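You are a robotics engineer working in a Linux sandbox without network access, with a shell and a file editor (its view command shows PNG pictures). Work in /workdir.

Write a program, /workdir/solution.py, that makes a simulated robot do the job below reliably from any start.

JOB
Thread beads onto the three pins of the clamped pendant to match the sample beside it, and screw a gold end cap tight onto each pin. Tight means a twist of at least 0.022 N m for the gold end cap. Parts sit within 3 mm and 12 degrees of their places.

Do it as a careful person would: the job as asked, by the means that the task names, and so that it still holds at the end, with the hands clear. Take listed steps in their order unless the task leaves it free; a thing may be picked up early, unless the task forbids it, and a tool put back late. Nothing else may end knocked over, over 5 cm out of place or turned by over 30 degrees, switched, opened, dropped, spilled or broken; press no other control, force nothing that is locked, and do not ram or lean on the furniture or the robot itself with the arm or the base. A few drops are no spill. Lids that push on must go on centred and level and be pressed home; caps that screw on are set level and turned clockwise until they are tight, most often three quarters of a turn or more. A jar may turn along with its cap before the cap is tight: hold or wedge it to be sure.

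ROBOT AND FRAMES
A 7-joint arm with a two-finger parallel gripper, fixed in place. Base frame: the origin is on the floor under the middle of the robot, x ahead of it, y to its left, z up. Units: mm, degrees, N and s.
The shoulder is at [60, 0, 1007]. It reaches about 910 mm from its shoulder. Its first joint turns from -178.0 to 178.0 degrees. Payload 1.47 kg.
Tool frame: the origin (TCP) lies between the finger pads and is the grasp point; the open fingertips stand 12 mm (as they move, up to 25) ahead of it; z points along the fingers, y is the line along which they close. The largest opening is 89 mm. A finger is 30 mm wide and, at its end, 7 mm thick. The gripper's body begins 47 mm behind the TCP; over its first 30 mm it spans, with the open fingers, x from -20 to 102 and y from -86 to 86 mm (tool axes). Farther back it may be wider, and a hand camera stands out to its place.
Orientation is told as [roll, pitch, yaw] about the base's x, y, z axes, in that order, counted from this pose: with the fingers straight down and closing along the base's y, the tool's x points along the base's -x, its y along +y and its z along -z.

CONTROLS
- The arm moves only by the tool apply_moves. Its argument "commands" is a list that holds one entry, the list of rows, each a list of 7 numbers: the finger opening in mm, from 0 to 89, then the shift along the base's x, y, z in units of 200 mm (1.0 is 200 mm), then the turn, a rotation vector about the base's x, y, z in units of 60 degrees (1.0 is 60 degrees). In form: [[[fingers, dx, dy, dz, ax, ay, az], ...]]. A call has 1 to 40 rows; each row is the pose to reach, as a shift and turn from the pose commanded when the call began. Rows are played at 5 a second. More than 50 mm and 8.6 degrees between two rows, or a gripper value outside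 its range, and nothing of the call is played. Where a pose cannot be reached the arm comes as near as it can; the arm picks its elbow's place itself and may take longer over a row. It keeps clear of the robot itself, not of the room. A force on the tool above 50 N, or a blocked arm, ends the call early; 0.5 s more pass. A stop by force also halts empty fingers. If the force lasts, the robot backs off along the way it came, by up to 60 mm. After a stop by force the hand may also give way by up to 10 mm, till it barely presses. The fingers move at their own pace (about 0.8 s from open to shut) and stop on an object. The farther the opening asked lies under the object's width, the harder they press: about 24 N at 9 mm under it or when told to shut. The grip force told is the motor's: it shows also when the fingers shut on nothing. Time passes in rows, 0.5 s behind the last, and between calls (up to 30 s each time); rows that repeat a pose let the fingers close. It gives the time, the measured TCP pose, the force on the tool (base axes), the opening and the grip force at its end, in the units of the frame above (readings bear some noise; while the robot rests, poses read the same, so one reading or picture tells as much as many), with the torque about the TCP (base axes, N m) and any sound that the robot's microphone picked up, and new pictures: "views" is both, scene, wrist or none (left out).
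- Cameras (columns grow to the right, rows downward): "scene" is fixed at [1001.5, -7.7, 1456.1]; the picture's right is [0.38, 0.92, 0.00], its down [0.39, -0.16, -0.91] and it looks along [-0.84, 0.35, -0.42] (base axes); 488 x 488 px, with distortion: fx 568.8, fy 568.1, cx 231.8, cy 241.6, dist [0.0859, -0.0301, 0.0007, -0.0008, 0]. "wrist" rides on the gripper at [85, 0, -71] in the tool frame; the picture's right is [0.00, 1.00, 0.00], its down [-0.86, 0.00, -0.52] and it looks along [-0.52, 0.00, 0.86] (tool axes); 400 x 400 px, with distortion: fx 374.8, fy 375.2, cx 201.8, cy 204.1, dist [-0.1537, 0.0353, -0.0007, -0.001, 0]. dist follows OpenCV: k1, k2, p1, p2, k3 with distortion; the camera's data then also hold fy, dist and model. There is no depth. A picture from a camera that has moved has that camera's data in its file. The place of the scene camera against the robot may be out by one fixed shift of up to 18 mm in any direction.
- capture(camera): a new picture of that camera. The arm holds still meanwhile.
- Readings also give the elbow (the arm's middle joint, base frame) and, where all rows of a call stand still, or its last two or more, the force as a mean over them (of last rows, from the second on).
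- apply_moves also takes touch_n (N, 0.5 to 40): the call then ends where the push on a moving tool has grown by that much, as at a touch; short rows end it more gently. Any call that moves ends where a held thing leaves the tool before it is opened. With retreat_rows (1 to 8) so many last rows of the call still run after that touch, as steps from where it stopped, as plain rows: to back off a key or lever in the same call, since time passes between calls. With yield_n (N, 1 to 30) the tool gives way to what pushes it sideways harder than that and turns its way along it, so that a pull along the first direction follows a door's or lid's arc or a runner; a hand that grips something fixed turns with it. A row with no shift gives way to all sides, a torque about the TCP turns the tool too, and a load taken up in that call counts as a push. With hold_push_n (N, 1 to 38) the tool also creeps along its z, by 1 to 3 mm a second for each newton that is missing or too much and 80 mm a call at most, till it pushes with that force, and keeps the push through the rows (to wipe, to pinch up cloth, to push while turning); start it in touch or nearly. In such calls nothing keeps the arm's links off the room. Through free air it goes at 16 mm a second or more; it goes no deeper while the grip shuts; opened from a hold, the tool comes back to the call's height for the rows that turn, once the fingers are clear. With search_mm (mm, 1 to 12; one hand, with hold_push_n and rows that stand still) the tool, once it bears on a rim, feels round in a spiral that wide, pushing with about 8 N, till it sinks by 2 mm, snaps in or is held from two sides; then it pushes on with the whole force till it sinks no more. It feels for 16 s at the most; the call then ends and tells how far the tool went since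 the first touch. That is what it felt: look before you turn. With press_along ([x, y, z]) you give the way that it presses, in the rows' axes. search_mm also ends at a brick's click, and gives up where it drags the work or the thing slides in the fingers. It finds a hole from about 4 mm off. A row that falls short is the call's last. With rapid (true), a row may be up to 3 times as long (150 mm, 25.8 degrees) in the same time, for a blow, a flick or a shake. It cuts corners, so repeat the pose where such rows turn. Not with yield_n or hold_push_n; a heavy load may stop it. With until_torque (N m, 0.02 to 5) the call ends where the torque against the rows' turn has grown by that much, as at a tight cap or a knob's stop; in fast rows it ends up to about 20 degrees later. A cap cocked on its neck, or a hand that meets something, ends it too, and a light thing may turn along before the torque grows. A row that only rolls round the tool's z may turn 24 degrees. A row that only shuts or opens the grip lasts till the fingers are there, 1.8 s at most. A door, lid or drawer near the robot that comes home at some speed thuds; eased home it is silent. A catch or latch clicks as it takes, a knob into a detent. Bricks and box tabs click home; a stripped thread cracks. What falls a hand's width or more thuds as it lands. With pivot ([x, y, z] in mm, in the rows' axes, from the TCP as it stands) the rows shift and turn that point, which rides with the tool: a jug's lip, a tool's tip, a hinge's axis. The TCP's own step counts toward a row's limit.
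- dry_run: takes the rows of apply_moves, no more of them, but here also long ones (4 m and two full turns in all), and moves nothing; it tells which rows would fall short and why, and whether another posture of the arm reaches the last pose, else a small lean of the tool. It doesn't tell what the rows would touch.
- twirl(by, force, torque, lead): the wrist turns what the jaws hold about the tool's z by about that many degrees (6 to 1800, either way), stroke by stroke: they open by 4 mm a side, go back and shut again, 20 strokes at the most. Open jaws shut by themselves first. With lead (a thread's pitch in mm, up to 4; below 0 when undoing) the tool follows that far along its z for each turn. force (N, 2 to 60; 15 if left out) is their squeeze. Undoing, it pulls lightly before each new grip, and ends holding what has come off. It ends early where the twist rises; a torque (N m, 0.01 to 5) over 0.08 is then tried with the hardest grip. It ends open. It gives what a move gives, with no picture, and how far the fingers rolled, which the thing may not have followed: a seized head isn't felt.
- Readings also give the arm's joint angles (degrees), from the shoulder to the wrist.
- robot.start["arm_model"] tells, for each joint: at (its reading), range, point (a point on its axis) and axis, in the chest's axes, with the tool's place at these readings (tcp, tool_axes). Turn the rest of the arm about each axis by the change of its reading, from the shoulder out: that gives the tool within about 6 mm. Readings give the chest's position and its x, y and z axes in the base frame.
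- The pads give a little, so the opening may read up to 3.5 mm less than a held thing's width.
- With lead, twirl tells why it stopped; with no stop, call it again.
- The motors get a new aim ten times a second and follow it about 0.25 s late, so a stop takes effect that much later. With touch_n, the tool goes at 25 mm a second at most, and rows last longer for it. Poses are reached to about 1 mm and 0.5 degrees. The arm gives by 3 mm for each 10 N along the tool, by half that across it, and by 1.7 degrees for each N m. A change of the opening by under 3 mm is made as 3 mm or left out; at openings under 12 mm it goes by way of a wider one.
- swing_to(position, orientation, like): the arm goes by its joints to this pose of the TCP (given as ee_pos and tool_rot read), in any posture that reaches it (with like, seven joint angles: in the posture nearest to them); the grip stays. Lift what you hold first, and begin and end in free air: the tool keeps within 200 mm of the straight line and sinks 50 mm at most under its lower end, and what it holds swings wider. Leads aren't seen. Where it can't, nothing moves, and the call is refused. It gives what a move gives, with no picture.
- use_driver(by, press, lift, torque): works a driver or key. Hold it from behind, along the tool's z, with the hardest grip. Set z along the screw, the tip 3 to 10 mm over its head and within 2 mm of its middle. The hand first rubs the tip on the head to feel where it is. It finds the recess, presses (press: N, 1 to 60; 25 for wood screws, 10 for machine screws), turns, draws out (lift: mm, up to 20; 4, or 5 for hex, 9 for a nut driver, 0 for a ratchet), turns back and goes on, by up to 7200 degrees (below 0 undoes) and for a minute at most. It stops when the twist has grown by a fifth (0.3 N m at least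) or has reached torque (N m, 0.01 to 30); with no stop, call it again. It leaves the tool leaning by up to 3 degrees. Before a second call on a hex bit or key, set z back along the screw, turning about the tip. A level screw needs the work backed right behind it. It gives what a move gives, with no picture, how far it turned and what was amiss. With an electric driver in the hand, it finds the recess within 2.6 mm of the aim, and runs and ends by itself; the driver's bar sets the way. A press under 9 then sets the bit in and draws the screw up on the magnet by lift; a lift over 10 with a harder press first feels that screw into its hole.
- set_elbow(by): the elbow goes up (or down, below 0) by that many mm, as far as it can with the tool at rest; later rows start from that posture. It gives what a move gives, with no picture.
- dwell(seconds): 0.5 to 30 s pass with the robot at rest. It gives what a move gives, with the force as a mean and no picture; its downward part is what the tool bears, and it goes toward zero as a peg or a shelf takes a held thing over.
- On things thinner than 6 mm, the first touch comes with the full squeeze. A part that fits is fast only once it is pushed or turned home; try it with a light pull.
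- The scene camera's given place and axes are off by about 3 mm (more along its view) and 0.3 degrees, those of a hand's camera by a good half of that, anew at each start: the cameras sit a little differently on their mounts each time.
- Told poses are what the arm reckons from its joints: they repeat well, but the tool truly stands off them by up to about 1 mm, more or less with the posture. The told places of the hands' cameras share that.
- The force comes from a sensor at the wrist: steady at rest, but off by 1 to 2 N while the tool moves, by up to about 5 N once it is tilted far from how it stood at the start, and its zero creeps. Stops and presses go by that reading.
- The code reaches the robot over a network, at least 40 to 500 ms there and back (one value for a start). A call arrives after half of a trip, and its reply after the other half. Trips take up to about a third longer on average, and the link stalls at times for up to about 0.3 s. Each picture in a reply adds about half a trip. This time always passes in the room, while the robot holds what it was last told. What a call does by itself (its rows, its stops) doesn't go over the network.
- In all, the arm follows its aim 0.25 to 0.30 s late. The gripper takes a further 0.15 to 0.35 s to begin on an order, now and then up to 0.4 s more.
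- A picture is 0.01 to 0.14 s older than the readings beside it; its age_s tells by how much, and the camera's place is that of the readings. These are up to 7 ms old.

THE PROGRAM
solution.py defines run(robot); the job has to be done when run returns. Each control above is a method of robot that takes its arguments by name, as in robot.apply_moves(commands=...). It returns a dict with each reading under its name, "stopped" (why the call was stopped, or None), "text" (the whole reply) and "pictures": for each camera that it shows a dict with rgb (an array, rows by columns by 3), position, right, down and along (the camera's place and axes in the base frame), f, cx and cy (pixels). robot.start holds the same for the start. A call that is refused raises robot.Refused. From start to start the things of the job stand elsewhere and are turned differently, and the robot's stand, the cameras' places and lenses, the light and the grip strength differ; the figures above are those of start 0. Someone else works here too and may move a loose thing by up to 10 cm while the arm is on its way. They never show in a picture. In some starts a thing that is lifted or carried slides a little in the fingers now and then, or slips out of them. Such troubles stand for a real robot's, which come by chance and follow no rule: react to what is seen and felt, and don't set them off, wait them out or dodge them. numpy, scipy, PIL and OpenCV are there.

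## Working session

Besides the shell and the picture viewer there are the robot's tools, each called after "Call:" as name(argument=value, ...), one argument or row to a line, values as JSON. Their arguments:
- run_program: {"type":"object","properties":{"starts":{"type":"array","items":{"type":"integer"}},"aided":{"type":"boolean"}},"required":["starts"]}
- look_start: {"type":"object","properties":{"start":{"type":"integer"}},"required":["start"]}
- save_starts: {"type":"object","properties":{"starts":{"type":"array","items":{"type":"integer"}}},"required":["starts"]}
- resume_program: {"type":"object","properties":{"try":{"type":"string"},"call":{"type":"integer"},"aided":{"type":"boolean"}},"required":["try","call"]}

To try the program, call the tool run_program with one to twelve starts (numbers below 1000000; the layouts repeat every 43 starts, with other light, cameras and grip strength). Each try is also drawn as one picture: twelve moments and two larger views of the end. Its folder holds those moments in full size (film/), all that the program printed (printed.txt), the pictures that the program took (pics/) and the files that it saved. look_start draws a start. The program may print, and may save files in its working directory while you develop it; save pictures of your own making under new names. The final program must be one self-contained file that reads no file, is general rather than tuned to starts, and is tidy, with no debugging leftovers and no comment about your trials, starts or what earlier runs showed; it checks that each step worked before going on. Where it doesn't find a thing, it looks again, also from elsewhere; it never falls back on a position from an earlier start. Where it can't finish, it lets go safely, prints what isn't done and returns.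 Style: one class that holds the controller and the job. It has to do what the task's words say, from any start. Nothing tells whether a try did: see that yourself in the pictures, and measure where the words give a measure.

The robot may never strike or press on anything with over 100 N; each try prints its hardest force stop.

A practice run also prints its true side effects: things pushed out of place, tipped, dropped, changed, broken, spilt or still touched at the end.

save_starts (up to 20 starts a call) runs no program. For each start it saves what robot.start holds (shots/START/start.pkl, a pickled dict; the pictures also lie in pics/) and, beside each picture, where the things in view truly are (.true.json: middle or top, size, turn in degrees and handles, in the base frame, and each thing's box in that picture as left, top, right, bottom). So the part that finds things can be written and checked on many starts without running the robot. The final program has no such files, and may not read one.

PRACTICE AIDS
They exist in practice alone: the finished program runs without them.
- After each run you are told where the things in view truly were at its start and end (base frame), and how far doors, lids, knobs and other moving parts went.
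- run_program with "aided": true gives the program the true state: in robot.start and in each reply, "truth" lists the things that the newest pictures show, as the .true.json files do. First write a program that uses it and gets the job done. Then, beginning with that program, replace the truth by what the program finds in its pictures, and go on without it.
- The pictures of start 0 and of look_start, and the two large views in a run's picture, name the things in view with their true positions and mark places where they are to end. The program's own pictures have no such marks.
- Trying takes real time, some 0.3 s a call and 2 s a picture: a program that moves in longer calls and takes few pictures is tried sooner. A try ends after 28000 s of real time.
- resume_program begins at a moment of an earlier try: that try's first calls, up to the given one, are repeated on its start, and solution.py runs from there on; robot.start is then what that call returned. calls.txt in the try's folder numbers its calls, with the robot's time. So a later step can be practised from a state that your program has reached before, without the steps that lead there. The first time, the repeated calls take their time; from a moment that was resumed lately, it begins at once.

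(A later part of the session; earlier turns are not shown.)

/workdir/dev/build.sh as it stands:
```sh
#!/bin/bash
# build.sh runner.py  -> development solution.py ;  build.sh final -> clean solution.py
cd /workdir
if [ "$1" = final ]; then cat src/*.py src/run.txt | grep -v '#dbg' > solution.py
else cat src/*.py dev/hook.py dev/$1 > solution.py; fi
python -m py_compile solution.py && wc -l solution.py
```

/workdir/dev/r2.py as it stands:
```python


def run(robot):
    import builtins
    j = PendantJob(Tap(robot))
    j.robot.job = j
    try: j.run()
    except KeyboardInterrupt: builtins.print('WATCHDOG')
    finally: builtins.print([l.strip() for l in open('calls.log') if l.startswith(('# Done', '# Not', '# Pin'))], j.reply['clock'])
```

Call:
run_program(
  starts=[3367,8354,295997,304459,234558,235463,408499,442803,281106,760653,289394,256803],
)

```text
start 3367: the program ran to its end; ended at 1017 s after 440 calls; force stops 0; side effects: none; picture: runs/034_start3367/film.png
truly, at the start (base frame, mm): pink barrel bead middle [546.0, -84.0, 952.0], turned 63.0 degrees; teal cube bead middle [503.0, 172.0, 951.0], turned -95.0 degrees; white round bead middle [652.0, -78.0, 947.0], turned -160.0 degrees; silver ribbed bead middle [531.0, 278.0, 944.0], turned -20.0 degrees; purple hexagonal bead middle [557.0, -175.0, 951.0], turned -70.0 degrees; pink round bead middle [678.0, 57.0, 947.0], turned 19.0 degrees; blue barrel bead middle [505.0, 21.0, 947.0], turned 151.0 degrees; white cube bead middle [582.0, 182.0, 951.0], turned -71.0 degrees; pink barrel bead middle [535.0, 147.0, 952.0], turned 94.0 degrees; teal cube bead middle [613.0, -22.0, 946.0], turned -17.0 degrees; white round bead middle [636.0, 158.0, 947.0], turned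 172.0 degrees; gold end cap middle [532.0, 183.0, 952.0], turned -91.0 degrees; gold end cap middle [681.0, -121.0, 947.0], turned 128.0 degrees; gold end cap middle [579.0, -125.0, 952.0], turned -61.0 degrees; pink cube bead middle [507.0, -175.0, 951.0], turned -70.0 degrees; teal barrel bead middle [481.0, 134.0, 952.0], turned -71.0 degrees
truly, at the end (base frame, mm): pink barrel bead middle [563.0, -4.0, 1017.0], turned 66.0 degrees; teal cube bead middle [562.0, 64.0, 1031.0], turned -49.0 degrees; white round bead middle [562.0, -5.0, 1045.0], turned 114.0 degrees; silver ribbed bead middle [563.0, 30.0, 1014.0], turned -60.0 degrees; purple hexagonal bead middle [563.0, 30.0, 1025.0], turned -45.0 degrees; pink round bead middle [563.0, 30.0, 1038.0], turned 20.0 degrees; blue barrel bead middle [563.0, 30.0, 1052.0], turned 118.0 degrees; white cube bead middle [563.0, 30.0, 1066.0], turned -46.0 degrees; pink barrel bead middle [563.0, 64.0, 1017.0], turned 95.0 degrees; teal cube bead middle [563.0, -5.0, 1031.0], turned -43.0 degrees; white round bead middle [563.0, 64.0, 1045.0], turned 172.0 degrees; gold end cap middle [562.0, 30.0, 1081.0], turned -97.0 degrees; gold end cap middle [562.0, 64.0, 1059.0], turned 130.0 degrees; gold end cap middle [562.0, -4.0, 1059.0], turned -44.0 degrees; purple round bead middle [607.0, -75.0, 952.0], turned -70.0 degrees; teal barrel bead middle [481.0, 134.0, 952.0], turned -71.0 degrees
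truly, parts that move: bench scale tare button slides from 0 (shut) to 2 (open) mm: -0 at the start, -0 to -0 on the way, -0 at the end
Done: all beads are threaded and the three end caps are tight.

start 8354: the program ran to its end; ended at 833 s after 393 calls; force stops 0; side effects: none; picture: runs/034_start8354/film.png
truly, at the start (base frame, mm): pink barrel bead middle [473.0, -417.0, 947.0], turned -53.0 degrees; teal cube bead middle [503.0, -178.0, 951.0], turned -128.0 degrees; white round bead middle [353.0, -539.0, 952.0], turned 92.0 degrees; silver ribbed bead middle [584.0, -170.0, 949.0], turned 7.0 degrees; purple hexagonal bead middle [277.0, -494.0, 951.0], turned 36.0 degrees; pink round bead middle [568.0, -393.0, 947.0], turned -156.0 degrees; blue barrel bead middle [270.0, -447.0, 952.0], turned -115.0 degrees; white cube bead middle [655.0, -298.0, 946.0], turned -98.0 degrees; pink barrel bead middle [462.0, -329.0, 947.0], turned 44.0 degrees; teal cube bead middle [377.0, -292.0, 946.0], turned 105.0 degrees; white round bead middle [594.0, -344.0, 947.0], turned 178.0 degrees; gold end cap middle [530.0, -220.0, 952.0], turned -148.0 degrees; gold end cap middle [404.0, -534.0, 947.0], turned 126.0 degrees; gold end cap middle [324.0, -474.0, 952.0], turned -47.0 degrees; teal barrel bead middle [461.0, -205.0, 952.0], turned -128.0 degrees; pink cube bead middle [235.0, -482.0, 951.0], turned -115.0 degrees
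truly, at the end (base frame, mm): pink barrel bead middle [395.0, -400.0, 1017.0], turned -143.0 degrees; teal cube bead middle [443.0, -352.0, 1031.0], turned -90.0 degrees; white round bead middle [395.0, -400.0, 1045.0], turned 92.0 degrees; silver ribbed bead middle [419.0, -377.0, 1014.0], turned 7.0 degrees; purple hexagonal bead middle [419.0, -377.0, 1025.0], turned 29.0 degrees; pink round bead middle [419.0, -377.0, 1038.0], turned -157.0 degrees; blue barrel bead middle [419.0, -376.0, 1052.0], turned -114.0 degrees; white cube bead middle [418.0, -377.0, 1066.0], turned -91.0 degrees; pink barrel bead middle [443.0, -353.0, 1017.0], turned 46.0 degrees; teal cube bead middle [395.0, -400.0, 1031.0], turned 90.0 degrees; white round bead middle [443.0, -352.0, 1045.0], turned 177.0 degrees; gold end cap middle [419.0, -376.0, 1081.0], turned -146.0 degrees; gold end cap middle [443.0, -352.0, 1059.0], turned 126.0 degrees; gold end cap middle [395.0, -400.0, 1059.0], turned -16.0 degrees; purple round bead middle [376.0, -482.0, 952.0], turned -115.0 degrees; flocked bead board middle [306.0, -482.0, 942.0], turned -135.0 degrees
truly, parts that move: bench scale tare button slides from 0 (shut) to 2 (open) mm: -0 at the start, -0 to -0 on the way, -0 at the end
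Done: all beads are threaded and the three end caps are tight.

start 295997: the program ran to its end; ended at 978 s after 464 calls; force stops 0; side effects: none; picture: runs/034_start295997/film.png
truly, at the start (base frame, mm): pink barrel bead middle [332.0, -328.0, 947.0], turned -137.0 degrees; teal cube bead middle [366.0, -290.0, 946.0], turned 70.0 degrees; white round bead middle [445.0, -413.0, 947.0], turned -17.0 degrees; silver ribbed bead middle [592.0, -275.0, 944.0], turned 120.0 degrees; purple hexagonal bead middle [181.0, -488.0, 946.0], turned 48.0 degrees; pink round bead middle [479.0, -394.0, 947.0], turned 84.0 degrees; blue barrel bead middle [215.0, -359.0, 947.0], turned -89.0 degrees; white cube bead middle [540.0, -271.0, 951.0], turned -126.0 degrees; pink barrel bead middle [433.0, -354.0, 947.0], turned -96.0 degrees; teal cube bead middle [257.0, -327.0, 947.0], turned 25.0 degrees; white round bead middle [641.0, -220.0, 947.0], turned 176.0 degrees; gold end cap middle [515.0, -222.0, 952.0], turned -163.0 degrees; gold end cap middle [239.0, -574.0, 947.0], turned 35.0 degrees; gold end cap middle [270.0, -447.0, 952.0], turned -135.0 degrees; teal barrel bead middle [419.0, -228.0, 952.0], turned -115.0 degrees; flocked bead board middle [489.0, -228.0, 942.0], turned -135.0 degrees
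truly, at the end (base frame, mm): pink barrel bead middle [360.0, -365.0, 1017.0], turned 148.0 degrees; teal cube bead middle [360.0, -365.0, 1031.0], turned -89.0 degrees; white round bead middle [360.0, -365.0, 1045.0], turned -48.0 degrees; silver ribbed bead middle [384.0, -341.0, 1014.0], turned 119.0 degrees; purple hexagonal bead middle [383.0, -342.0, 1025.0], turned 91.0 degrees; pink round bead middle [384.0, -341.0, 1038.0], turned 84.0 degrees; blue barrel bead middle [383.0, -341.0, 1052.0], turned -89.0 degrees; white cube bead middle [383.0, -341.0, 1066.0], turned -89.0 degrees; pink barrel bead middle [407.0, -317.0, 1017.0], turned -100.0 degrees; teal cube bead middle [408.0, -318.0, 1031.0], turned 0.0 degrees; white round bead middle [408.0, -317.0, 1045.0], turned 175.0 degrees; gold end cap middle [407.0, -317.0, 1059.0], turned 158.0 degrees; gold end cap middle [383.0, -341.0, 1081.0], turned 37.0 degrees; gold end cap middle [359.0, -365.0, 1059.0], turned -150.0 degrees; purple round bead middle [341.0, -447.0, 952.0], turned -115.0 degrees; teal barrel bead middle [419.0, -228.0, 952.0], turned -115.0 degrees
truly, parts that move: bench scale tare button slides from 0 (shut) to 2 (open) mm: -0 at the start, -0 to -0 on the way, -0 at the end
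Done: all beads are threaded and the three end caps are tight.

start 304459: the program ran to its end; ended at 829 s after 388 calls; force stops 0; side effects: none; picture: runs/034_start304459/film.png
truly, at the start (base frame, mm): pink barrel bead middle [317.0, 304.0, 952.0], turned -21.0 degrees; teal cube bead middle [100.0, 401.0, 946.0], turned 177.0 degrees; white round bead middle [372.0, 443.0, 947.0], turned 36.0 degrees; silver ribbed bead middle [116.0, 499.0, 949.0], turned -24.0 degrees; purple hexagonal bead middle [423.0, 239.0, 951.0], turned 144.0 degrees; pink round bead middle [217.0, 490.0, 952.0], turned -32.0 degrees; blue barrel bead middle [302.0, 256.0, 952.0], turned -9.0 degrees; white cube bead middle [186.0, 524.0, 951.0], turned -122.0 degrees; pink barrel bead middle [172.0, 445.0, 952.0], turned 45.0 degrees; teal cube bead middle [245.0, 256.0, 949.0], turned 25.0 degrees; white round bead middle [171.0, 649.0, 947.0], turned 39.0 degrees; gold end cap middle [152.0, 464.0, 952.0], turned -44.0 degrees; gold end cap middle [426.0, 276.0, 952.0], turned -41.0 degrees; gold end cap middle [355.0, 271.0, 952.0], turned -41.0 degrees; pink cube bead middle [360.0, 201.0, 951.0], turned -21.0 degrees; flocked bead board middle [355.0, 271.0, 942.0], turned -41.0 degrees
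truly, at the end (base frame, mm): pink barrel bead middle [295.0, 359.0, 1017.0], turned 145.0 degrees; teal cube bead middle [246.0, 407.0, 1031.0], turned 90.0 degrees; white round bead middle [294.0, 360.0, 1045.0], turned 36.0 degrees; silver ribbed bead middle [270.0, 384.0, 1014.0], turned -23.0 degrees; purple hexagonal bead middle [271.0, 383.0, 1025.0], turned 121.0 degrees; pink round bead middle [270.0, 383.0, 1038.0], turned -47.0 degrees; blue barrel bead middle [270.0, 384.0, 1052.0], turned -9.0 degrees; white cube bead middle [270.0, 383.0, 1066.0], turned -89.0 degrees; pink barrel bead middle [246.0, 408.0, 1017.0], turned 46.0 degrees; teal cube bead middle [294.0, 359.0, 1031.0], turned 90.0 degrees; white round bead middle [246.0, 407.0, 1045.0], turned 54.0 degrees; gold end cap middle [294.0, 359.0, 1059.0], turned -44.0 degrees; gold end cap middle [270.0, 383.0, 1081.0], turned -40.0 degrees; gold end cap middle [246.0, 407.0, 1059.0], turned -56.0 degrees; purple round bead middle [350.0, 342.0, 952.0], turned -21.0 degrees; teal barrel bead middle [153.0, 394.0, 952.0], turned -24.0 degrees
truly, parts that move: bench scale tare button slides from 0 (shut) to 2 (open) mm: -0 at the start, -0 to -0 on the way, -0 at the end
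Done: all beads are threaded and the three end caps are tight.

start 234558: the program ran to its end; ended at 822 s after 395 calls; force stops 0; side effects: none; picture: runs/034_start234558/film.png
truly, at the start (base frame, mm): pink barrel bead middle [243.0, 463.0, 947.0], turned 99.0 degrees; teal cube bead middle [46.0, 411.0, 951.0], turned -20.0 degrees; white round bead middle [352.0, 385.0, 947.0], turned 169.0 degrees; silver ribbed bead middle [39.0, 610.0, 944.0], turned -65.0 degrees; purple hexagonal bead middle [452.0, 275.0, 946.0], turned 130.0 degrees; pink round bead middle [299.0, 450.0, 947.0], turned -52.0 degrees; blue barrel bead middle [206.0, 218.0, 947.0], turned -117.0 degrees; white cube bead middle [76.0, 533.0, 951.0], turned -5.0 degrees; pink barrel bead middle [117.0, 435.0, 952.0], turned -8.0 degrees; teal cube bead middle [151.0, 301.0, 946.0], turned 167.0 degrees; white round bead middle [-10.0, 589.0, 947.0], turned 118.0 degrees; gold end cap middle [78.0, 450.0, 952.0], turned -40.0 degrees; gold end cap middle [376.0, 270.0, 952.0], turned -45.0 degrees; gold end cap middle [300.0, 303.0, 952.0], turned -66.0 degrees; pink cube bead middle [305.0, 200.0, 951.0], turned -25.0 degrees; flocked bead board middle [305.0, 270.0, 942.0], turned -45.0 degrees
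truly, at the end (base frame, mm): pink barrel bead middle [224.0, 360.0, 1017.0], turned 128.0 degrees; teal cube bead middle [175.0, 408.0, 1031.0], turned 0.0 degrees; white round bead middle [223.0, 359.0, 1045.0], turned 158.0 degrees; silver ribbed bead middle [200.0, 383.0, 1014.0], turned -68.0 degrees; purple hexagonal bead middle [199.0, 384.0, 1025.0], turned 120.0 degrees; pink round bead middle [199.0, 384.0, 1038.0], turned -56.0 degrees; blue barrel bead middle [200.0, 383.0, 1052.0], turned -23.0 degrees; white cube bead middle [199.0, 383.0, 1066.0], turned -1.0 degrees; pink barrel bead middle [175.0, 408.0, 1017.0], turned -172.0 degrees; teal cube bead middle [223.0, 359.0, 1031.0], turned -90.0 degrees; white round bead middle [175.0, 408.0, 1045.0], turned 110.0 degrees; gold end cap middle [175.0, 407.0, 1059.0], turned -38.0 degrees; gold end cap middle [199.0, 383.0, 1081.0], turned -44.0 degrees; gold end cap middle [223.0, 359.0, 1059.0], turned -49.0 degrees; teal barrel bead middle [84.0, 379.0, 952.0], turned -20.0 degrees; purple round bead middle [305.0, 341.0, 952.0], turned -25.0 degrees
truly, parts that move: bench scale tare button slides from 0 (shut) to 2 (open) mm: -0 at the start, -0 to -0 on the way, -0 at the end
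Done: all beads are threaded and the three end caps are tight.

start 235463: the program ran to its end; ended at 1292 s after 544 calls; force stops 0; side effects: none; picture: runs/034_start235463/film.png
truly, at the start (base frame, mm): pink barrel bead middle [474.0, 98.0, 952.0], turned 103.0 degrees; teal cube bead middle [362.0, 291.0, 946.0], turned -110.0 degrees; white round bead middle [558.0, 135.0, 947.0], turned 140.0 degrees; silver ribbed bead middle [423.0, 477.0, 944.0], turned 83.0 degrees; purple hexagonal bead middle [457.0, -25.0, 951.0], turned -70.0 degrees; pink round bead middle [561.0, 284.0, 947.0], turned -70.0 degrees; blue barrel bead middle [360.0, 50.0, 947.0], turned 57.0 degrees; white cube bead middle [568.0, 432.0, 946.0], turned 137.0 degrees; pink barrel bead middle [514.0, 238.0, 947.0], turned 26.0 degrees; teal cube bead middle [400.0, 142.0, 946.0], turned -57.0 degrees; white round bead middle [517.0, 419.0, 947.0], turned 176.0 degrees; gold end cap middle [427.0, 370.0, 952.0], turned 3.0 degrees; gold end cap middle [507.0, -25.0, 952.0], turned -90.0 degrees; gold end cap middle [485.0, 37.0, 952.0], turned -143.0 degrees; teal barrel bead middle [407.0, 285.0, 952.0], turned -70.0 degrees
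truly, at the end (base frame, mm): pink barrel bead middle [462.0, 146.0, 1017.0], turned 99.0 degrees; teal cube bead middle [463.0, 214.0, 1031.0], turned -135.0 degrees; white round bead middle [463.0, 146.0, 1045.0], turned 140.0 degrees; silver ribbed bead middle [463.0, 180.0, 1014.0], turned 2.0 degrees; purple hexagonal bead middle [462.0, 180.0, 1025.0], turned -45.0 degrees; pink round bead middle [462.0, 179.0, 1038.0], turned -69.0 degrees; blue barrel bead middle [462.0, 181.0, 1052.0], turned 25.0 degrees; white cube bead middle [462.0, 180.0, 1066.0], turned 134.0 degrees; pink barrel bead middle [463.0, 214.0, 1017.0], turned 25.0 degrees; teal cube bead middle [463.0, 146.0, 1031.0], turned -45.0 degrees; white round bead middle [462.0, 214.0, 1045.0], turned 114.0 degrees; gold end cap middle [462.0, 180.0, 1081.0], turned 6.0 degrees; gold end cap middle [462.0, 214.0, 1059.0], turned -88.0 degrees; gold end cap middle [462.0, 146.0, 1059.0], turned -127.0 degrees; purple round bead middle [507.0, 75.0, 952.0], turned -70.0 degrees; teal barrel bead middle [407.0, 285.0, 952.0], turned -70.0 degrees
truly, parts that move: bench scale tare button slides from 0 (shut) to 2 (open) mm: -0 at the start, -0 to -0 on the way, -0 at the end
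Done: all beads are threaded and the three end caps are tight.

start 408499: the program ran to its end; ended at 801 s after 380 calls; force stops 0; side effects: none; picture: runs/034_start408499/film.png
truly, at the start (base frame, mm): pink barrel bead middle [404.0, 311.0, 952.0], turned -117.0 degrees; teal cube bead middle [108.0, 420.0, 951.0], turned -30.0 degrees; white round bead middle [449.0, 295.0, 952.0], turned 169.0 degrees; silver ribbed bead middle [106.0, 506.0, 949.0], turned -98.0 degrees; purple hexagonal bead middle [473.0, 219.0, 951.0], turned 2.0 degrees; pink round bead middle [211.0, 432.0, 952.0], turned 129.0 degrees; blue barrel bead middle [300.0, 202.0, 947.0], turned -119.0 degrees; white cube bead middle [184.0, 485.0, 951.0], turned -30.0 degrees; pink barrel bead middle [308.0, 423.0, 947.0], turned -143.0 degrees; teal cube bead middle [263.0, 247.0, 946.0], turned 175.0 degrees; white round bead middle [177.0, 588.0, 947.0], turned 100.0 degrees; gold end cap middle [146.0, 453.0, 952.0], turned -50.0 degrees; gold end cap middle [533.0, 302.0, 947.0], turned 167.0 degrees; gold end cap middle [420.0, 271.0, 952.0], turned -56.0 degrees; teal barrel bead middle [141.0, 382.0, 952.0], turned -30.0 degrees; flocked bead board middle [146.0, 453.0, 942.0], turned -50.0 degrees
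truly, at the end (base frame, mm): pink barrel bead middle [330.0, 325.0, 1017.0], turned -151.0 degrees; teal cube bead middle [281.0, 373.0, 1031.0], turned -1.0 degrees; white round bead middle [330.0, 324.0, 1045.0], turned 156.0 degrees; silver ribbed bead middle [306.0, 349.0, 1014.0], turned -97.0 degrees; purple hexagonal bead middle [306.0, 349.0, 1025.0], turned -1.0 degrees; pink round bead middle [305.0, 349.0, 1038.0], turned 129.0 degrees; blue barrel bead middle [306.0, 348.0, 1052.0], turned -26.0 degrees; white cube bead middle [306.0, 348.0, 1066.0], turned -1.0 degrees; pink barrel bead middle [282.0, 373.0, 1017.0], turned -156.0 degrees; teal cube bead middle [330.0, 324.0, 1031.0], turned 178.0 degrees; white round bead middle [281.0, 373.0, 1045.0], turned 101.0 degrees; gold end cap middle [305.0, 348.0, 1081.0], turned -47.0 degrees; gold end cap middle [281.0, 372.0, 1059.0], turned -101.0 degrees; gold end cap middle [329.0, 324.0, 1059.0], turned -41.0 degrees; purple round bead middle [434.0, 340.0, 952.0], turned -36.0 degrees; flocked bead board middle [420.0, 271.0, 942.0], turned -56.0 degrees
truly, parts that move: bench scale tare button slides from 0 (shut) to 2 (open) mm: -0 at the start, -0 to -0 on the way, -0 at the end
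Done: all beads are threaded and the three end caps are tight.

start 442803: the program ran to its end; ended at 1029 s after 421 calls; force stops 0; side effects: none; picture: runs/034_start442803/film.png
truly, at the start (base frame, mm): pink barrel bead middle [537.0, 156.0, 947.0], turned 21.0 degrees; teal cube bead middle [373.0, 273.0, 951.0], turned 16.0 degrees; white round bead middle [635.0, 248.0, 947.0], turned -97.0 degrees; silver ribbed bead middle [334.0, 393.0, 944.0], turned 96.0 degrees; purple hexagonal bead middle [659.0, 58.0, 951.0], turned -25.0 degrees; pink round bead middle [511.0, 357.0, 947.0], turned -96.0 degrees; blue barrel bead middle [474.0, 105.0, 947.0], turned 148.0 degrees; white cube bead middle [452.0, 314.0, 951.0], turned -34.0 degrees; pink barrel bead middle [424.0, 191.0, 947.0], turned -98.0 degrees; teal cube bead middle [537.0, 61.0, 947.0], turned -32.0 degrees; white round bead middle [467.0, 383.0, 947.0], turned -130.0 degrees; gold end cap middle [411.0, 285.0, 952.0], turned -54.0 degrees; gold end cap middle [694.0, 94.0, 952.0], turned -45.0 degrees; gold end cap middle [624.0, 94.0, 952.0], turned -45.0 degrees; pink cube bead middle [624.0, 23.0, 951.0], turned -25.0 degrees; teal barrel bead middle [400.0, 215.0, 952.0], turned -34.0 degrees
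truly, at the end (base frame, mm): pink barrel bead middle [542.0, 182.0, 1017.0], turned -55.0 degrees; teal cube bead middle [542.0, 182.0, 1031.0], turned -91.0 degrees; white round bead middle [542.0, 183.0, 1045.0], turned -98.0 degrees; silver ribbed bead middle [518.0, 207.0, 1014.0], turned 96.0 degrees; purple hexagonal bead middle [518.0, 207.0, 1025.0], turned 1.0 degrees; pink round bead middle [518.0, 207.0, 1038.0], turned -97.0 degrees; blue barrel bead middle [518.0, 207.0, 1052.0], turned 148.0 degrees; white cube bead middle [518.0, 207.0, 1066.0], turned 1.0 degrees; pink barrel bead middle [494.0, 231.0, 1017.0], turned -113.0 degrees; teal cube bead middle [494.0, 231.0, 1031.0], turned 87.0 degrees; white round bead middle [494.0, 231.0, 1045.0], turned -129.0 degrees; gold end cap middle [542.0, 183.0, 1059.0], turned -53.0 degrees; gold end cap middle [518.0, 207.0, 1081.0], turned -44.0 degrees; gold end cap middle [493.0, 231.0, 1059.0], turned 63.0 degrees; purple round bead middle [624.0, 164.0, 952.0], turned -25.0 degrees; teal barrel bead middle [400.0, 216.0, 952.0], turned -34.0 degrees
truly, parts that move: bench scale tare button slides from 0 (shut) to 2 (open) mm: -0 at the start, -0 to -0 on the way, -0 at the end
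Done: all beads are threaded and the three end caps are tight.

start 281106: the program ran to its end; ended at 929 s after 425 calls; force stops 0; side effects: none; picture: runs/034_start281106/film.png
truly, at the start (base frame, mm): pink barrel bead middle [360.0, 487.0, 947.0], turned -64.0 degrees; teal cube bead middle [94.0, 476.0, 946.0], turned -53.0 degrees; white round bead middle [552.0, 351.0, 947.0], turned -121.0 degrees; silver ribbed bead middle [132.0, 650.0, 944.0], turned -123.0 degrees; purple hexagonal bead middle [470.0, 260.0, 951.0], turned 108.0 degrees; pink round bead middle [296.0, 587.0, 947.0], turned 165.0 degrees; blue barrel bead middle [361.0, 209.0, 947.0], turned 39.0 degrees; white cube bead middle [228.0, 560.0, 951.0], turned -25.0 degrees; pink barrel bead middle [228.0, 489.0, 952.0], turned -25.0 degrees; teal cube bead middle [341.0, 305.0, 951.0], turned -25.0 degrees; white round bead middle [255.0, 614.0, 947.0], turned 128.0 degrees; gold end cap middle [192.0, 525.0, 952.0], turned -45.0 degrees; gold end cap middle [482.0, 305.0, 952.0], turned -45.0 degrees; gold end cap middle [404.0, 285.0, 952.0], turned 126.0 degrees; teal barrel bead middle [192.0, 454.0, 952.0], turned -25.0 degrees; flocked bead board middle [192.0, 525.0, 942.0], turned -45.0 degrees
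truly, at the end (base frame, mm): pink barrel bead middle [329.0, 395.0, 1017.0], turned -34.0 degrees; teal cube bead middle [282.0, 443.0, 1031.0], turned 1.0 degrees; white round bead middle [282.0, 443.0, 1045.0], turned 133.0 degrees; silver ribbed bead middle [305.0, 419.0, 1014.0], turned -123.0 degrees; purple hexagonal bead middle [305.0, 419.0, 1025.0], turned 119.0 degrees; pink round bead middle [305.0, 419.0, 1038.0], turned 156.0 degrees; blue barrel bead middle [306.0, 419.0, 1052.0], turned 128.0 degrees; white cube bead middle [306.0, 419.0, 1066.0], turned 0.0 degrees; pink barrel bead middle [282.0, 443.0, 1017.0], turned -24.0 degrees; teal cube bead middle [330.0, 395.0, 1031.0], turned 0.0 degrees; white round bead middle [329.0, 395.0, 1045.0], turned 127.0 degrees; gold end cap middle [330.0, 395.0, 1059.0], turned -43.0 degrees; gold end cap middle [305.0, 419.0, 1081.0], turned 138.0 degrees; gold end cap middle [281.0, 443.0, 1059.0], turned 131.0 degrees; purple round bead middle [412.0, 376.0, 952.0], turned -25.0 degrees; teal barrel bead middle [192.0, 454.0, 952.0], turned -25.0 degrees
truly, parts that move: bench scale tare button slides from 0 (shut) to 2 (open) mm: -0 at the start, -0 to -0 on the way, -0 at the end
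Done: all beads are threaded and the three end caps are tight.

start 760653: the program ran to its end; ended at 912 s after 419 calls; force stops 0; side effects: none; picture: runs/034_start760653/film.png
truly, at the start (base frame, mm): pink barrel bead middle [290.0, 541.0, 947.0], turned 137.0 degrees; teal cube bead middle [26.0, 554.0, 946.0], turned 124.0 degrees; white round bead middle [376.0, 385.0, 952.0], turned 140.0 degrees; silver ribbed bead middle [49.0, 737.0, 944.0], turned 44.0 degrees; purple hexagonal bead middle [367.0, 332.0, 951.0], turned 177.0 degrees; pink round bead middle [331.0, 552.0, 947.0], turned 64.0 degrees; blue barrel bead middle [221.0, 425.0, 947.0], turned -60.0 degrees; white cube bead middle [254.0, 588.0, 946.0], turned 25.0 degrees; pink barrel bead middle [136.0, 473.0, 947.0], turned 156.0 degrees; teal cube bead middle [174.0, 410.0, 946.0], turned -18.0 degrees; white round bead middle [4.0, 695.0, 947.0], turned 13.0 degrees; gold end cap middle [119.0, 606.0, 952.0], turned -48.0 degrees; gold end cap middle [414.0, 388.0, 952.0], turned -57.0 degrees; gold end cap middle [341.0, 376.0, 952.0], turned -45.0 degrees; teal barrel bead middle [116.0, 535.0, 952.0], turned -28.0 degrees; purple round bead middle [341.0, 447.0, 952.0], turned -25.0 degrees
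truly, at the end (base frame, mm): pink barrel bead middle [211.0, 514.0, 1017.0], turned -133.0 degrees; teal cube bead middle [211.0, 514.0, 1031.0], turned 89.0 degrees; white round bead middle [258.0, 466.0, 1045.0], turned 115.0 degrees; silver ribbed bead middle [235.0, 490.0, 1014.0], turned 58.0 degrees; purple hexagonal bead middle [234.0, 490.0, 1025.0], turned 59.0 degrees; pink round bead middle [235.0, 490.0, 1038.0], turned 66.0 degrees; blue barrel bead middle [235.0, 490.0, 1052.0], turned 173.0 degrees; white cube bead middle [235.0, 490.0, 1066.0], turned 90.0 degrees; pink barrel bead middle [259.0, 466.0, 1017.0], turned 156.0 degrees; teal cube bead middle [258.0, 466.0, 1031.0], turned -2.0 degrees; white round bead middle [211.0, 513.0, 1045.0], turned 22.0 degrees; gold end cap middle [235.0, 489.0, 1081.0], turned -45.0 degrees; gold end cap middle [211.0, 513.0, 1059.0], turned 32.0 degrees; gold end cap middle [259.0, 465.0, 1059.0], turned -58.0 degrees; purple round bead middle [341.0, 447.0, 952.0], turned -25.0 degrees; teal barrel bead middle [116.0, 535.0, 952.0], turned -28.0 degrees
truly, parts that move: bench scale tare button slides from 0 (shut) to 2 (open) mm: -0 at the start, -0 to -0 on the way, -0 at the end
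Done: all beads are threaded and the three end caps are tight.

start 289394: the program ran to its end; ended at 1037 s after 450 calls; force stops 0; side effects: none; picture: runs/034_start289394/film.png
truly, at the start (base frame, mm): pink barrel bead middle [601.0, -136.0, 952.0], turned -62.0 degrees; white round bead middle [676.0, -164.0, 952.0], turned 56.0 degrees; purple hexagonal bead middle [461.0, -289.0, 946.0], turned 25.0 degrees; pink round bead middle [679.0, -52.0, 947.0], turned -49.0 degrees; blue barrel bead middle [471.0, -156.0, 947.0], turned -105.0 degrees; white cube bead middle [607.0, 85.0, 951.0], turned -70.0 degrees; teal cube bead middle [552.0, -143.0, 951.0], turned -62.0 degrees; gold end cap middle [654.0, -383.0, 947.0], turned 5.0 degrees; gold end cap middle [592.0, -173.0, 952.0], turned 135.0 degrees; pink cube bead middle [565.0, -242.0, 951.0], turned -62.0 degrees; sample pendant stand middle [583.0, -386.0, 1014.0], turned -88.0 degrees
truly, at the end (base frame, mm): pink barrel bead middle [563.0, -105.0, 1017.0], turned -58.0 degrees; teal cube bead middle [562.0, -35.0, 1031.0], turned -135.0 degrees; white round bead middle [562.0, -103.0, 1045.0], turned 67.0 degrees; silver ribbed bead middle [563.0, -70.0, 1014.0], turned 114.0 degrees; purple hexagonal bead middle [563.0, -70.0, 1025.0], turned 15.0 degrees; pink round bead middle [563.0, -70.0, 1038.0], turned 12.0 degrees; blue barrel bead middle [563.0, -71.0, 1052.0], turned -111.0 degrees; white cube bead middle [562.0, -70.0, 1066.0], turned -44.0 degrees; pink barrel bead middle [562.0, -36.0, 1017.0], turned -22.0 degrees; teal cube bead middle [563.0, -103.0, 1031.0], turned -46.0 degrees; white round bead middle [562.0, -36.0, 1045.0], turned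 102.0 degrees; gold end cap middle [562.0, -36.0, 1059.0], turned -19.0 degrees; gold end cap middle [562.0, -70.0, 1081.0], turned 138.0 degrees; gold end cap middle [562.0, -104.0, 1059.0], turned 153.0 degrees; purple round bead middle [651.0, -129.0, 952.0], turned -62.0 degrees; teal barrel bead middle [507.0, 35.0, 952.0], turned -70.0 degrees
truly, parts that move: bench scale tare button slides from 0 (shut) to 2 (open) mm: -0 at the start, -0 to -0 on the way, -0 at the end
Done: all beads are threaded and the three end caps are tight.

start 256803: the program ran to its end; ended at 1021 s after 462 calls; force stops 0; side effects: none; picture: runs/034_start256803/film.png
truly, at the start (base frame, mm): pink barrel bead middle [284.0, 337.0, 947.0], turned -116.0 degrees; teal cube bead middle [145.0, 510.0, 951.0], turned -19.0 degrees; white round bead middle [453.0, 429.0, 947.0], turned 106.0 degrees; silver ribbed bead middle [26.0, 599.0, 944.0], turned -50.0 degrees; purple hexagonal bead middle [447.0, 270.0, 951.0], turned -25.0 degrees; pink round bead middle [282.0, 541.0, 947.0], turned -159.0 degrees; blue barrel bead middle [375.0, 252.0, 952.0], turned -16.0 degrees; white cube bead middle [256.0, 612.0, 946.0], turned 26.0 degrees; pink barrel bead middle [215.0, 518.0, 952.0], turned -19.0 degrees; teal cube bead middle [248.0, 360.0, 946.0], turned 159.0 degrees; white round bead middle [221.0, 661.0, 947.0], turned 179.0 degrees; gold end cap middle [176.0, 549.0, 952.0], turned -39.0 degrees; gold end cap middle [561.0, 346.0, 947.0], turned 42.0 degrees; gold end cap middle [411.0, 306.0, 952.0], turned -45.0 degrees; pink cube bead middle [411.0, 235.0, 951.0], turned -25.0 degrees; flocked bead board middle [411.0, 306.0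, 942.0], turned -45.0 degrees
truly, at the end (base frame, mm): pink barrel bead middle [329.0, 395.0, 1017.0], turned -11.0 degrees; teal cube bead middle [281.0, 443.0, 1031.0], turned -89.0 degrees; white round bead middle [330.0, 395.0, 1045.0], turned 115.0 degrees; silver ribbed bead middle [306.0, 419.0, 1014.0], turned -51.0 degrees; purple hexagonal bead middle [306.0, 419.0, 1025.0], turned 0.0 degrees; pink round bead middle [305.0, 419.0, 1038.0], turned -112.0 degrees; blue barrel bead middle [306.0, 419.0, 1052.0], turned -17.0 degrees; white cube bead middle [305.0, 419.0, 1066.0], turned 0.0 degrees; pink barrel bead middle [281.0, 443.0, 1017.0], turned -32.0 degrees; teal cube bead middle [330.0, 395.0, 1031.0], turned -90.0 degrees; white round bead middle [281.0, 443.0, 1045.0], turned 173.0 degrees; gold end cap middle [281.0, 443.0, 1059.0], turned -22.0 degrees; gold end cap middle [305.0, 419.0, 1081.0], turned 136.0 degrees; gold end cap middle [329.0, 395.0, 1059.0], turned -55.0 degrees; purple round bead middle [411.0, 376.0, 952.0], turned -25.0 degrees; teal barrel bead middle [183.0, 479.0, 952.0], turned -19.0 degrees
truly, parts that move: bench scale tare button slides from 0 (shut) to 2 (open) mm: -0 at the start, -0 to -0 on the way, -0 at the end
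Done: all beads are threaded and the three end caps are tight.
```

```bash
cd /workdir; for d in runs/034_*; do echo -n "$(basename $d):$(ls $d/pics | grep -c png) "; done; echo
dev/build.sh r2.py
```

```text
034_start234558:83 034_start235463:130 034_start256803:91 034_start281106:77 034_start289394:114 034_start295997:89 034_start304459:80 034_start3367:93 034_start408499:79 034_start442803:98 034_start760653:87 034_start8354:78 
1633 solution.py
```

Call:
run_program(
  starts=[235463],
)

```text
start 235463: the program ran to its end; ended at 1219 s after 510 calls; force stops 0; side effects: none; picture: runs/035_start235463/film.png
truly, at the start (base frame, mm): pink barrel bead middle [474.0, 98.0, 952.0], turned 103.0 degrees; teal cube bead middle [362.0, 291.0, 946.0], turned -110.0 degrees; white round bead middle [558.0, 135.0, 947.0], turned 140.0 degrees; silver ribbed bead middle [423.0, 477.0, 944.0], turned 83.0 degrees; purple hexagonal bead middle [457.0, -25.0, 951.0], turned -70.0 degrees; pink round bead middle [561.0, 284.0, 947.0], turned -70.0 degrees; blue barrel bead middle [360.0, 50.0, 947.0], turned 57.0 degrees; white cube bead middle [568.0, 432.0, 946.0], turned 137.0 degrees; pink barrel bead middle [514.0, 238.0, 947.0], turned 26.0 degrees; teal cube bead middle [400.0, 142.0, 946.0], turned -57.0 degrees; white round bead middle [517.0, 419.0, 947.0], turned 176.0 degrees; gold end cap middle [427.0, 370.0, 952.0], turned 3.0 degrees; gold end cap middle [507.0, -25.0, 952.0], turned -90.0 degrees; gold end cap middle [485.0, 37.0, 952.0], turned -143.0 degrees; teal barrel bead middle [407.0, 285.0, 952.0], turned -70.0 degrees
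truly, at the end (base frame, mm): pink barrel bead middle [463.0, 146.0, 1017.0], turned 98.0 degrees; teal cube bead middle [463.0, 215.0, 1031.0], turned -135.0 degrees; white round bead middle [463.0, 146.0, 1045.0], turned 140.0 degrees; silver ribbed bead middle [463.0, 180.0, 1014.0], turned 82.0 degrees; purple hexagonal bead middle [463.0, 180.0, 1025.0], turned -45.0 degrees; pink round bead middle [463.0, 180.0, 1038.0], turned -69.0 degrees; blue barrel bead middle [463.0, 179.0, 1052.0], turned 147.0 degrees; white cube bead middle [463.0, 180.0, 1066.0], turned 135.0 degrees; pink barrel bead middle [463.0, 213.0, 1017.0], turned 15.0 degrees; teal cube bead middle [463.0, 145.0, 1031.0], turned -45.0 degrees; white round bead middle [463.0, 214.0, 1045.0], turned 166.0 degrees; gold end cap middle [462.0, 180.0, 1081.0], turned 6.0 degrees; gold end cap middle [462.0, 214.0, 1059.0], turned -90.0 degrees; gold end cap middle [462.0, 146.0, 1059.0], turned -126.0 degrees; purple round bead middle [507.0, 75.0, 952.0], turned -70.0 degrees; teal barrel bead middle [407.0, 285.0, 952.0], turned -70.0 degrees
truly, parts that move: bench scale tare button slides from 0 (shut) to 2 (open) mm: -0 at the start, -0 to -0 on the way, -0 at the end
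['# Done: all beads are threaded and the three end caps are tight.'] 1218.7
```

```bash
cd /workdir; python dev/A.py 035 | cut -c1-200 | head; grep "^#" runs/035_start235463/calls.log | grep -v "^# \(view\|stroke\|probe 0\|down to\|hover\|gripped\|tips\|caught\)" | sed 's/  */ /g' | cut -c3-150 | sed -n '1,110p' | tail -n +8
```

```text
035_start235463 {'setdown': 7, 'inspect': 34, 'blank': 3} lead 0.14 turned ['891', '908', '897']
     # detour 4 165.0 [ 563.9  -103.8  1102.1    38.03  -25.  ] [ 477.46 -160.45 1102.23 -151.    -25.  ]
     # travel short [ 505.4   298.8  1003.      4.47  -15.  ] [503.19 305.09 988.63   4.82 -15.  ] stopped in row 5
     # lost [ 505.4   298.8  1003.      4.47  -15.  ]
     # detour 2 165.0 [ 462.   145.3 1098.1   28.6    0. ] [ 479.97  -70.69 1059.95   -0.06    0.  ]
     # detour 1 165.0 [ 462.1  213.3 1099.1   20.3   -0.3] [ 388.84  326.77 1038.52   -0.06    0.  ]
boards [459.68 25.12 459.68 337.12] [0. 0.] [0.75 0.74] [0.36 0.74 0.75]
detour 4 165.0 [ 563.9 -103.8 1102.1 38.03 -25. ] [ 477.46 -160.45 1102.23 -151. -25. ]
placed [ 519.04 -136.19 940.2 ] 90.67090990740017 [34.22 34.1 ]
tints 0.97 0.006 # pink barrel 0 rou 0.31 0.17 [ 0.18 -0.22 0.48]
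tints 0.99 0.007 # teal cube -1 hex 0.76 0.5 [ 0.22 -0.08 0.29]
tints 0.0 0.005 # pale round 0 bar 0.44 0.16 [ 0.38 -0.12 0.38]
tints 0.0 0.084 # tints 1.0 0.007 # purple hexagonal 15 cub 0.55 0.33 [ 0.31 -0.06 0.32]
tints 1.0 0.007 # pink round 0 bar 0.46 0.15 [0.45 0.06 0.39]
tints 0.97 0.012 # blue barrel 0 cub 0.66 0.33 [ 0.3 -0.01 0.19]
tints 0.0 0.006 # pale cube -1 hex 0.48 0.27 [ 0.33 -0.07 -0.29]
tints 0.98 0.007 # pink barrel 0 cub 0.34 0.17 [0.5 0.09 0.31]
tints 0.92 0.007 # teal cube 0 hex 0.67 0.35 [0.38 0.03 0.48]
tints 0.0 0.004 # pale round 0 hex 0.44 0.14 [0.62 0.29 0.22]
inspect pink [407.11 -24.49 949.2 ] cube standing [407.54 -25.5 952.68 0. 0. 64.2 ] 6.0 0.93 | cube lying 0.57
inspect pink [474.06 99.36 949.2 ] barrel standing [474.46 97.73 953.03 0. 0. 0. ] 5.3 0.86 | barrel leaning 0.6
grip [474.46 91.41 973.98 -90. -15. ] [-0.68 -0. 21.87] False 108 -15 0.0 room 10.0
set down [422.9 49.84 952.86] 6.749121049692121
inspect pink [424.11 51.5 949.2 ] barrel standing [423.38 49.65 954.05 0. 0. 0. ] 6.3 0.88 | round standing 0.61
grip [423.38 49.65 972.95 -75. 0. ] [ 0. 0. 18.9] True 1 0 0.0 room 22.7
inspect teal [400.96 141.95 949.2 ] cube standing [400.82 141.34 947.58 0. 0. 77.14] 0.9 0.96 | round standing 0.61
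grip [ 398.29 130.28 970.14 -102.86 -20. ] [-2.95 -0. 25.08] False 124 -20 0.0 room 9.5
set down [422.82 49.09 952.58] 7.14119508820454
inspect teal [424.05 51.4 949.2 ] cube standing [422.98 49.29 952.95 0. 0. 7.97] 6.2 0.97 | barrel standing 0.64
grip [422.98 49.29 972.85 -82.03 0. ] [ 0. 0. 19.9] True 3 0 0.01 room 23.0
sparkle 0.0039
inspect pale [561.05 133.96 949.2 ] round standing [558.8 134.86 947.61 0. 0. 0. ] 0.7 0.81 | hexagonal leaning 0.58
grip [558.8 134.86 967.26 -90. 0. ] [ 0. 0. 19.65] True 0 0 0.0 room 13.1
inspect pink [515.33 237.06 949.2 ] barrel standing [514.9 237.75 948.29 0. 0. 0. ] 0.6 0.97 | barrel leaning 0.65
grip [521.21 237.75 969.24 -0. -15. ] [-0.68 -0. 21.87] False 114 -15 0.0 room 14.3
travel short [ 505.4 298.8 1003. 4.47 -15. ] [503.19 305.09 988.63 4.82 -15. ] stopped in row 5: the held thing left the tool; the commanded pose is
lost [ 505.4 298.8 1003. 4.47 -15. ]
A pink barrel piece slipped out of the fingers.
inspect pink [562.15 283.92 949.2 ] round standing [561.94 283.18 947.89 0. 0. 0. ] 0.9 0.86 | cube leaning 0.67
inspect pink [573.99 259.28 949.2 ] barrel lying [572.64 260.22 947.02 138.51 90. 0. ] 0.0 0.66 | cube lying 0.4
grip [580.31 253.44 967.86 -41.49 -10. ] [-6.46 -0. 22.3 ] False 200 80 0.0 room 36.8
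set down [498.11 305.11 955.38] 7.709589442413289
inspect pink [496.49 310.91 949.2 ] barrel standing [495.8 308.95 953.29 0. 0. 0. ] 5.6 0.8 | round standing 0.6
grip [495.8 308.95 972.19 90. 0. ] [ 0. 0. 18.9] True 0 0 0.0 room 28.3
inspect teal [407.08 282.07 949.2 ] barrel standing [407.4 284.74 953.97 0. 0. 0. ] 6.3 1.04 | round standing 0.67
inspect teal [362.28 290.3 949.2 ] cube standing [362.63 290.75 948.01 0. 0. 23.58] 1.3 1.03 | cube lying 0.66
grip [362.63 290.75 970.4 113.58 0. ] [ 0. 0. 22.39] True 2 0 0.0 room 41.3
sparkle 0.0023
inspect pale [330.97 267.53 949.2 ] barrel lying [335.97 262.53 952.85 96.33 90. 0. ] 5.9 0.01 | round lying -0.02
sparkle 0.0019
inspect pale [277.96 220.84 949.2 ] round lying [272.96 225.84 953.88 87.1 90. 0. ] 5.4 -0.03 | barrel lying -0.04
sparkle 0.0015
inspect pale [332.16 330.31 949.2 ] barrel lying [337.16 335.12 947.28 90.01 90. 0. ] 0.3 0.08 | cube lying -0.01
sparkle 0.0148
inspect pale [425.89 476.59 949.2 ] ribbed leaning [424.79 476.88 945.75 162.27 21.02 0. ] -0.7 0.64 | ribbed standing 0.57
sparkle 0.0041
inspect pale [519.85 418.84 949.2 ] round lying [518. 418.48 947.85 83.39 90. 0. ] -0.6 0.57 | hexagonal lying 0.41
grip [519.48 431.27 969. 83.39 -5. ] [-10.98 -0. 22.19] False 234 85 0.0 room 99.0
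set down [497.7 379.39 953.94] 9.278364664979676
sparkle 0.0039
inspect pale [500.86 380. 949.2 ] round lying [499.88 380.05 953.52 118.94 90. 0. ] 5.0 0.41 | hexagonal standing 0.39
sparkle 0.0042
inspect pale [499.88 380.05 953.52] round lying [499.95 380.22 953.48 116.57 90. 0. ] 5.0 0.45 | round lying 0.4
sparkle 0.0039
inspect pale [499.95 380.22 953.48] round lying [500.03 380.2 953.54 118.53 90. 0. ] 5.0 0.44 | round lying 0.43
grip [494.86 389.7 973.69 118.53 -15. ] [-5.23 0. 22.26] False 164 75 0.0 room 80.6
set down [497.56 380.92 954.21] 5.141178985991928
sparkle 0.0026
inspect pale [504.01 379.27 949.2 ] round lying [500.11 379.25 953.3 183.36 90. 0. ] 4.8 0.81 | hexagonal lying 0.5
grip [510.9 379.88 973.45 3.36 -15. ] [-5.23 0. 22.26] False 167 75 0.0 room 83.7
set down [498.14 379.67 954.29] 5.341158530829944
sparkle 0.0029
inspect pale [497.82 379.71 949.2 ] round standing [496.07 379.25 952.82 0. 0. 0. ] 5.9 0.91 | hexagonal standing 0.56
grip [496.07 379.25 972.47 90. 0. ] [ 0. 0. 19.65] True 0 0 0.0 room 86.6
sparkle 0.0186
inspect pale [425.74 479.83 949.2 ] ribbed standing [423.9 477.5 945.03 0. 0. 0. ] 0.3 0.62 | ribbed leaning 0.58
sparkle 0.0188
inspect pale [423.9 477.5 945.03] ribbed standing [423.99 477.32 944.99 0. 0. 0. ] 0.3 0.6 | ribbed leaning 0.59
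sparkle 0.0176
inspect pale [423.99 477.32 944.99] ribbed standing [423.88 477.27 945.01 0. 0. 0. ] 0.3 0.57 | ribbed leaning 0.57
grip [423.88 477.27 966.91 90. 0. ] [ 0. 0. 21.9] True 0 0 0.0 room 99.0
inspect purple [508.56 72.42 949.2 ] round standing [507.77 74.65 953.12 0. 0. 0. ] 6.2 1.07 | barrel standing 0.76
inspect purple [458.24 -27.16 949.2 ] hexagonal standing [457.75 -25.57 952.46 0. 0. 49.17] 6.3 0.96 | round standing 0.75
grip [457.75 -25.57 972.86 79.17 0. ] [ 0. 0. 20.4] True 2 0 0.0 room 17.6
inspect pink [561.98 283.12 949.2 ] round standing [561.8 283.15 947.75 0. 0. 0. ] 0.8 1.01 | round leaning 0.76
grip [561.8 283.15 967.4 90. 0. ] [ 0. 0. 19.65] True 0 0 0.0 room 27.2
inspect blue [360.27 49.76 949.2 ] barrel standing [361.09 49.86 948.34 0. 0. 0. ] 0.6 0.99 | barrel leaning 0.67
grip [361.09 49.86 967.24 0. 0. ] [ 0. 0. 18.9] True 6 0 0.0 room 47.6
sparkle 0.004
inspect pale [571.6 431.88 949.2 ] cube standing [568.72 431.37 947.4 0. 0. 90. ] 0.7 0.84 | cube leaning 0.64
grip [568.72 429.24 967.52 90. 5. ] [ 0.37 0. 20.22] False 103 5 0.0 room 99.0
set down [497.67 379.76 952.61] 6.785506445962142
sparkle 0.0037
inspect pale [499.39 380.57 949.2 ] cube standing [497.84 380.32 952.8 0. 0. 8.96] 6.1 0.93 | cube lying 0.57
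grip [497.84 380.32 972.7 98.96 0. ] [ 0. 0. 19.9] True 1 0 0.0 room 79.0
inspect gold [486.16 35.78 949.2 ] cap standing [485.82 36.32 952.8 0. 0. 0. ] 5.5 0.78 | cap lying 0.51
grip [485.82 36.32 972.1 75. 0. ] [ 0. 0. 19.3] True 1 0 0.0 room 23.6
detour 2 165.0 [ 462. 145.3 1098.1 28.6 0. ] [ 479.97 -70.69 1059.95 -0.06 0. ]
inspect gold [507.18 -25.61 949.2 ] cap standing [507.71 -25.37 952.79 0. 0. 0. ] 5.5 0.7 | cap lying 0.5
grip [507.71 -25.37 972.09 90. 0. ] [ 0. 0. 19.3] True 0 0 0.0 room 9.7
detour 1 165.0 [ 462.1 213.3 1099.1 20.3 -0.3] [ 388.84 326.77 1038.52 -0.06 0. ]
inspect gold [427.49 371.21 949.2 ] cap standing [428.17 370.11 952.79 0. 0. 0. ] 5.5 0.68 | cap lying 0.45
grip [428.17 370.11 972.09 90. 0. ] [ 0. 0. 19.3] True 0 0 0.0 room 77.5
Done: all beads are threaded and the three end caps are tight.
```

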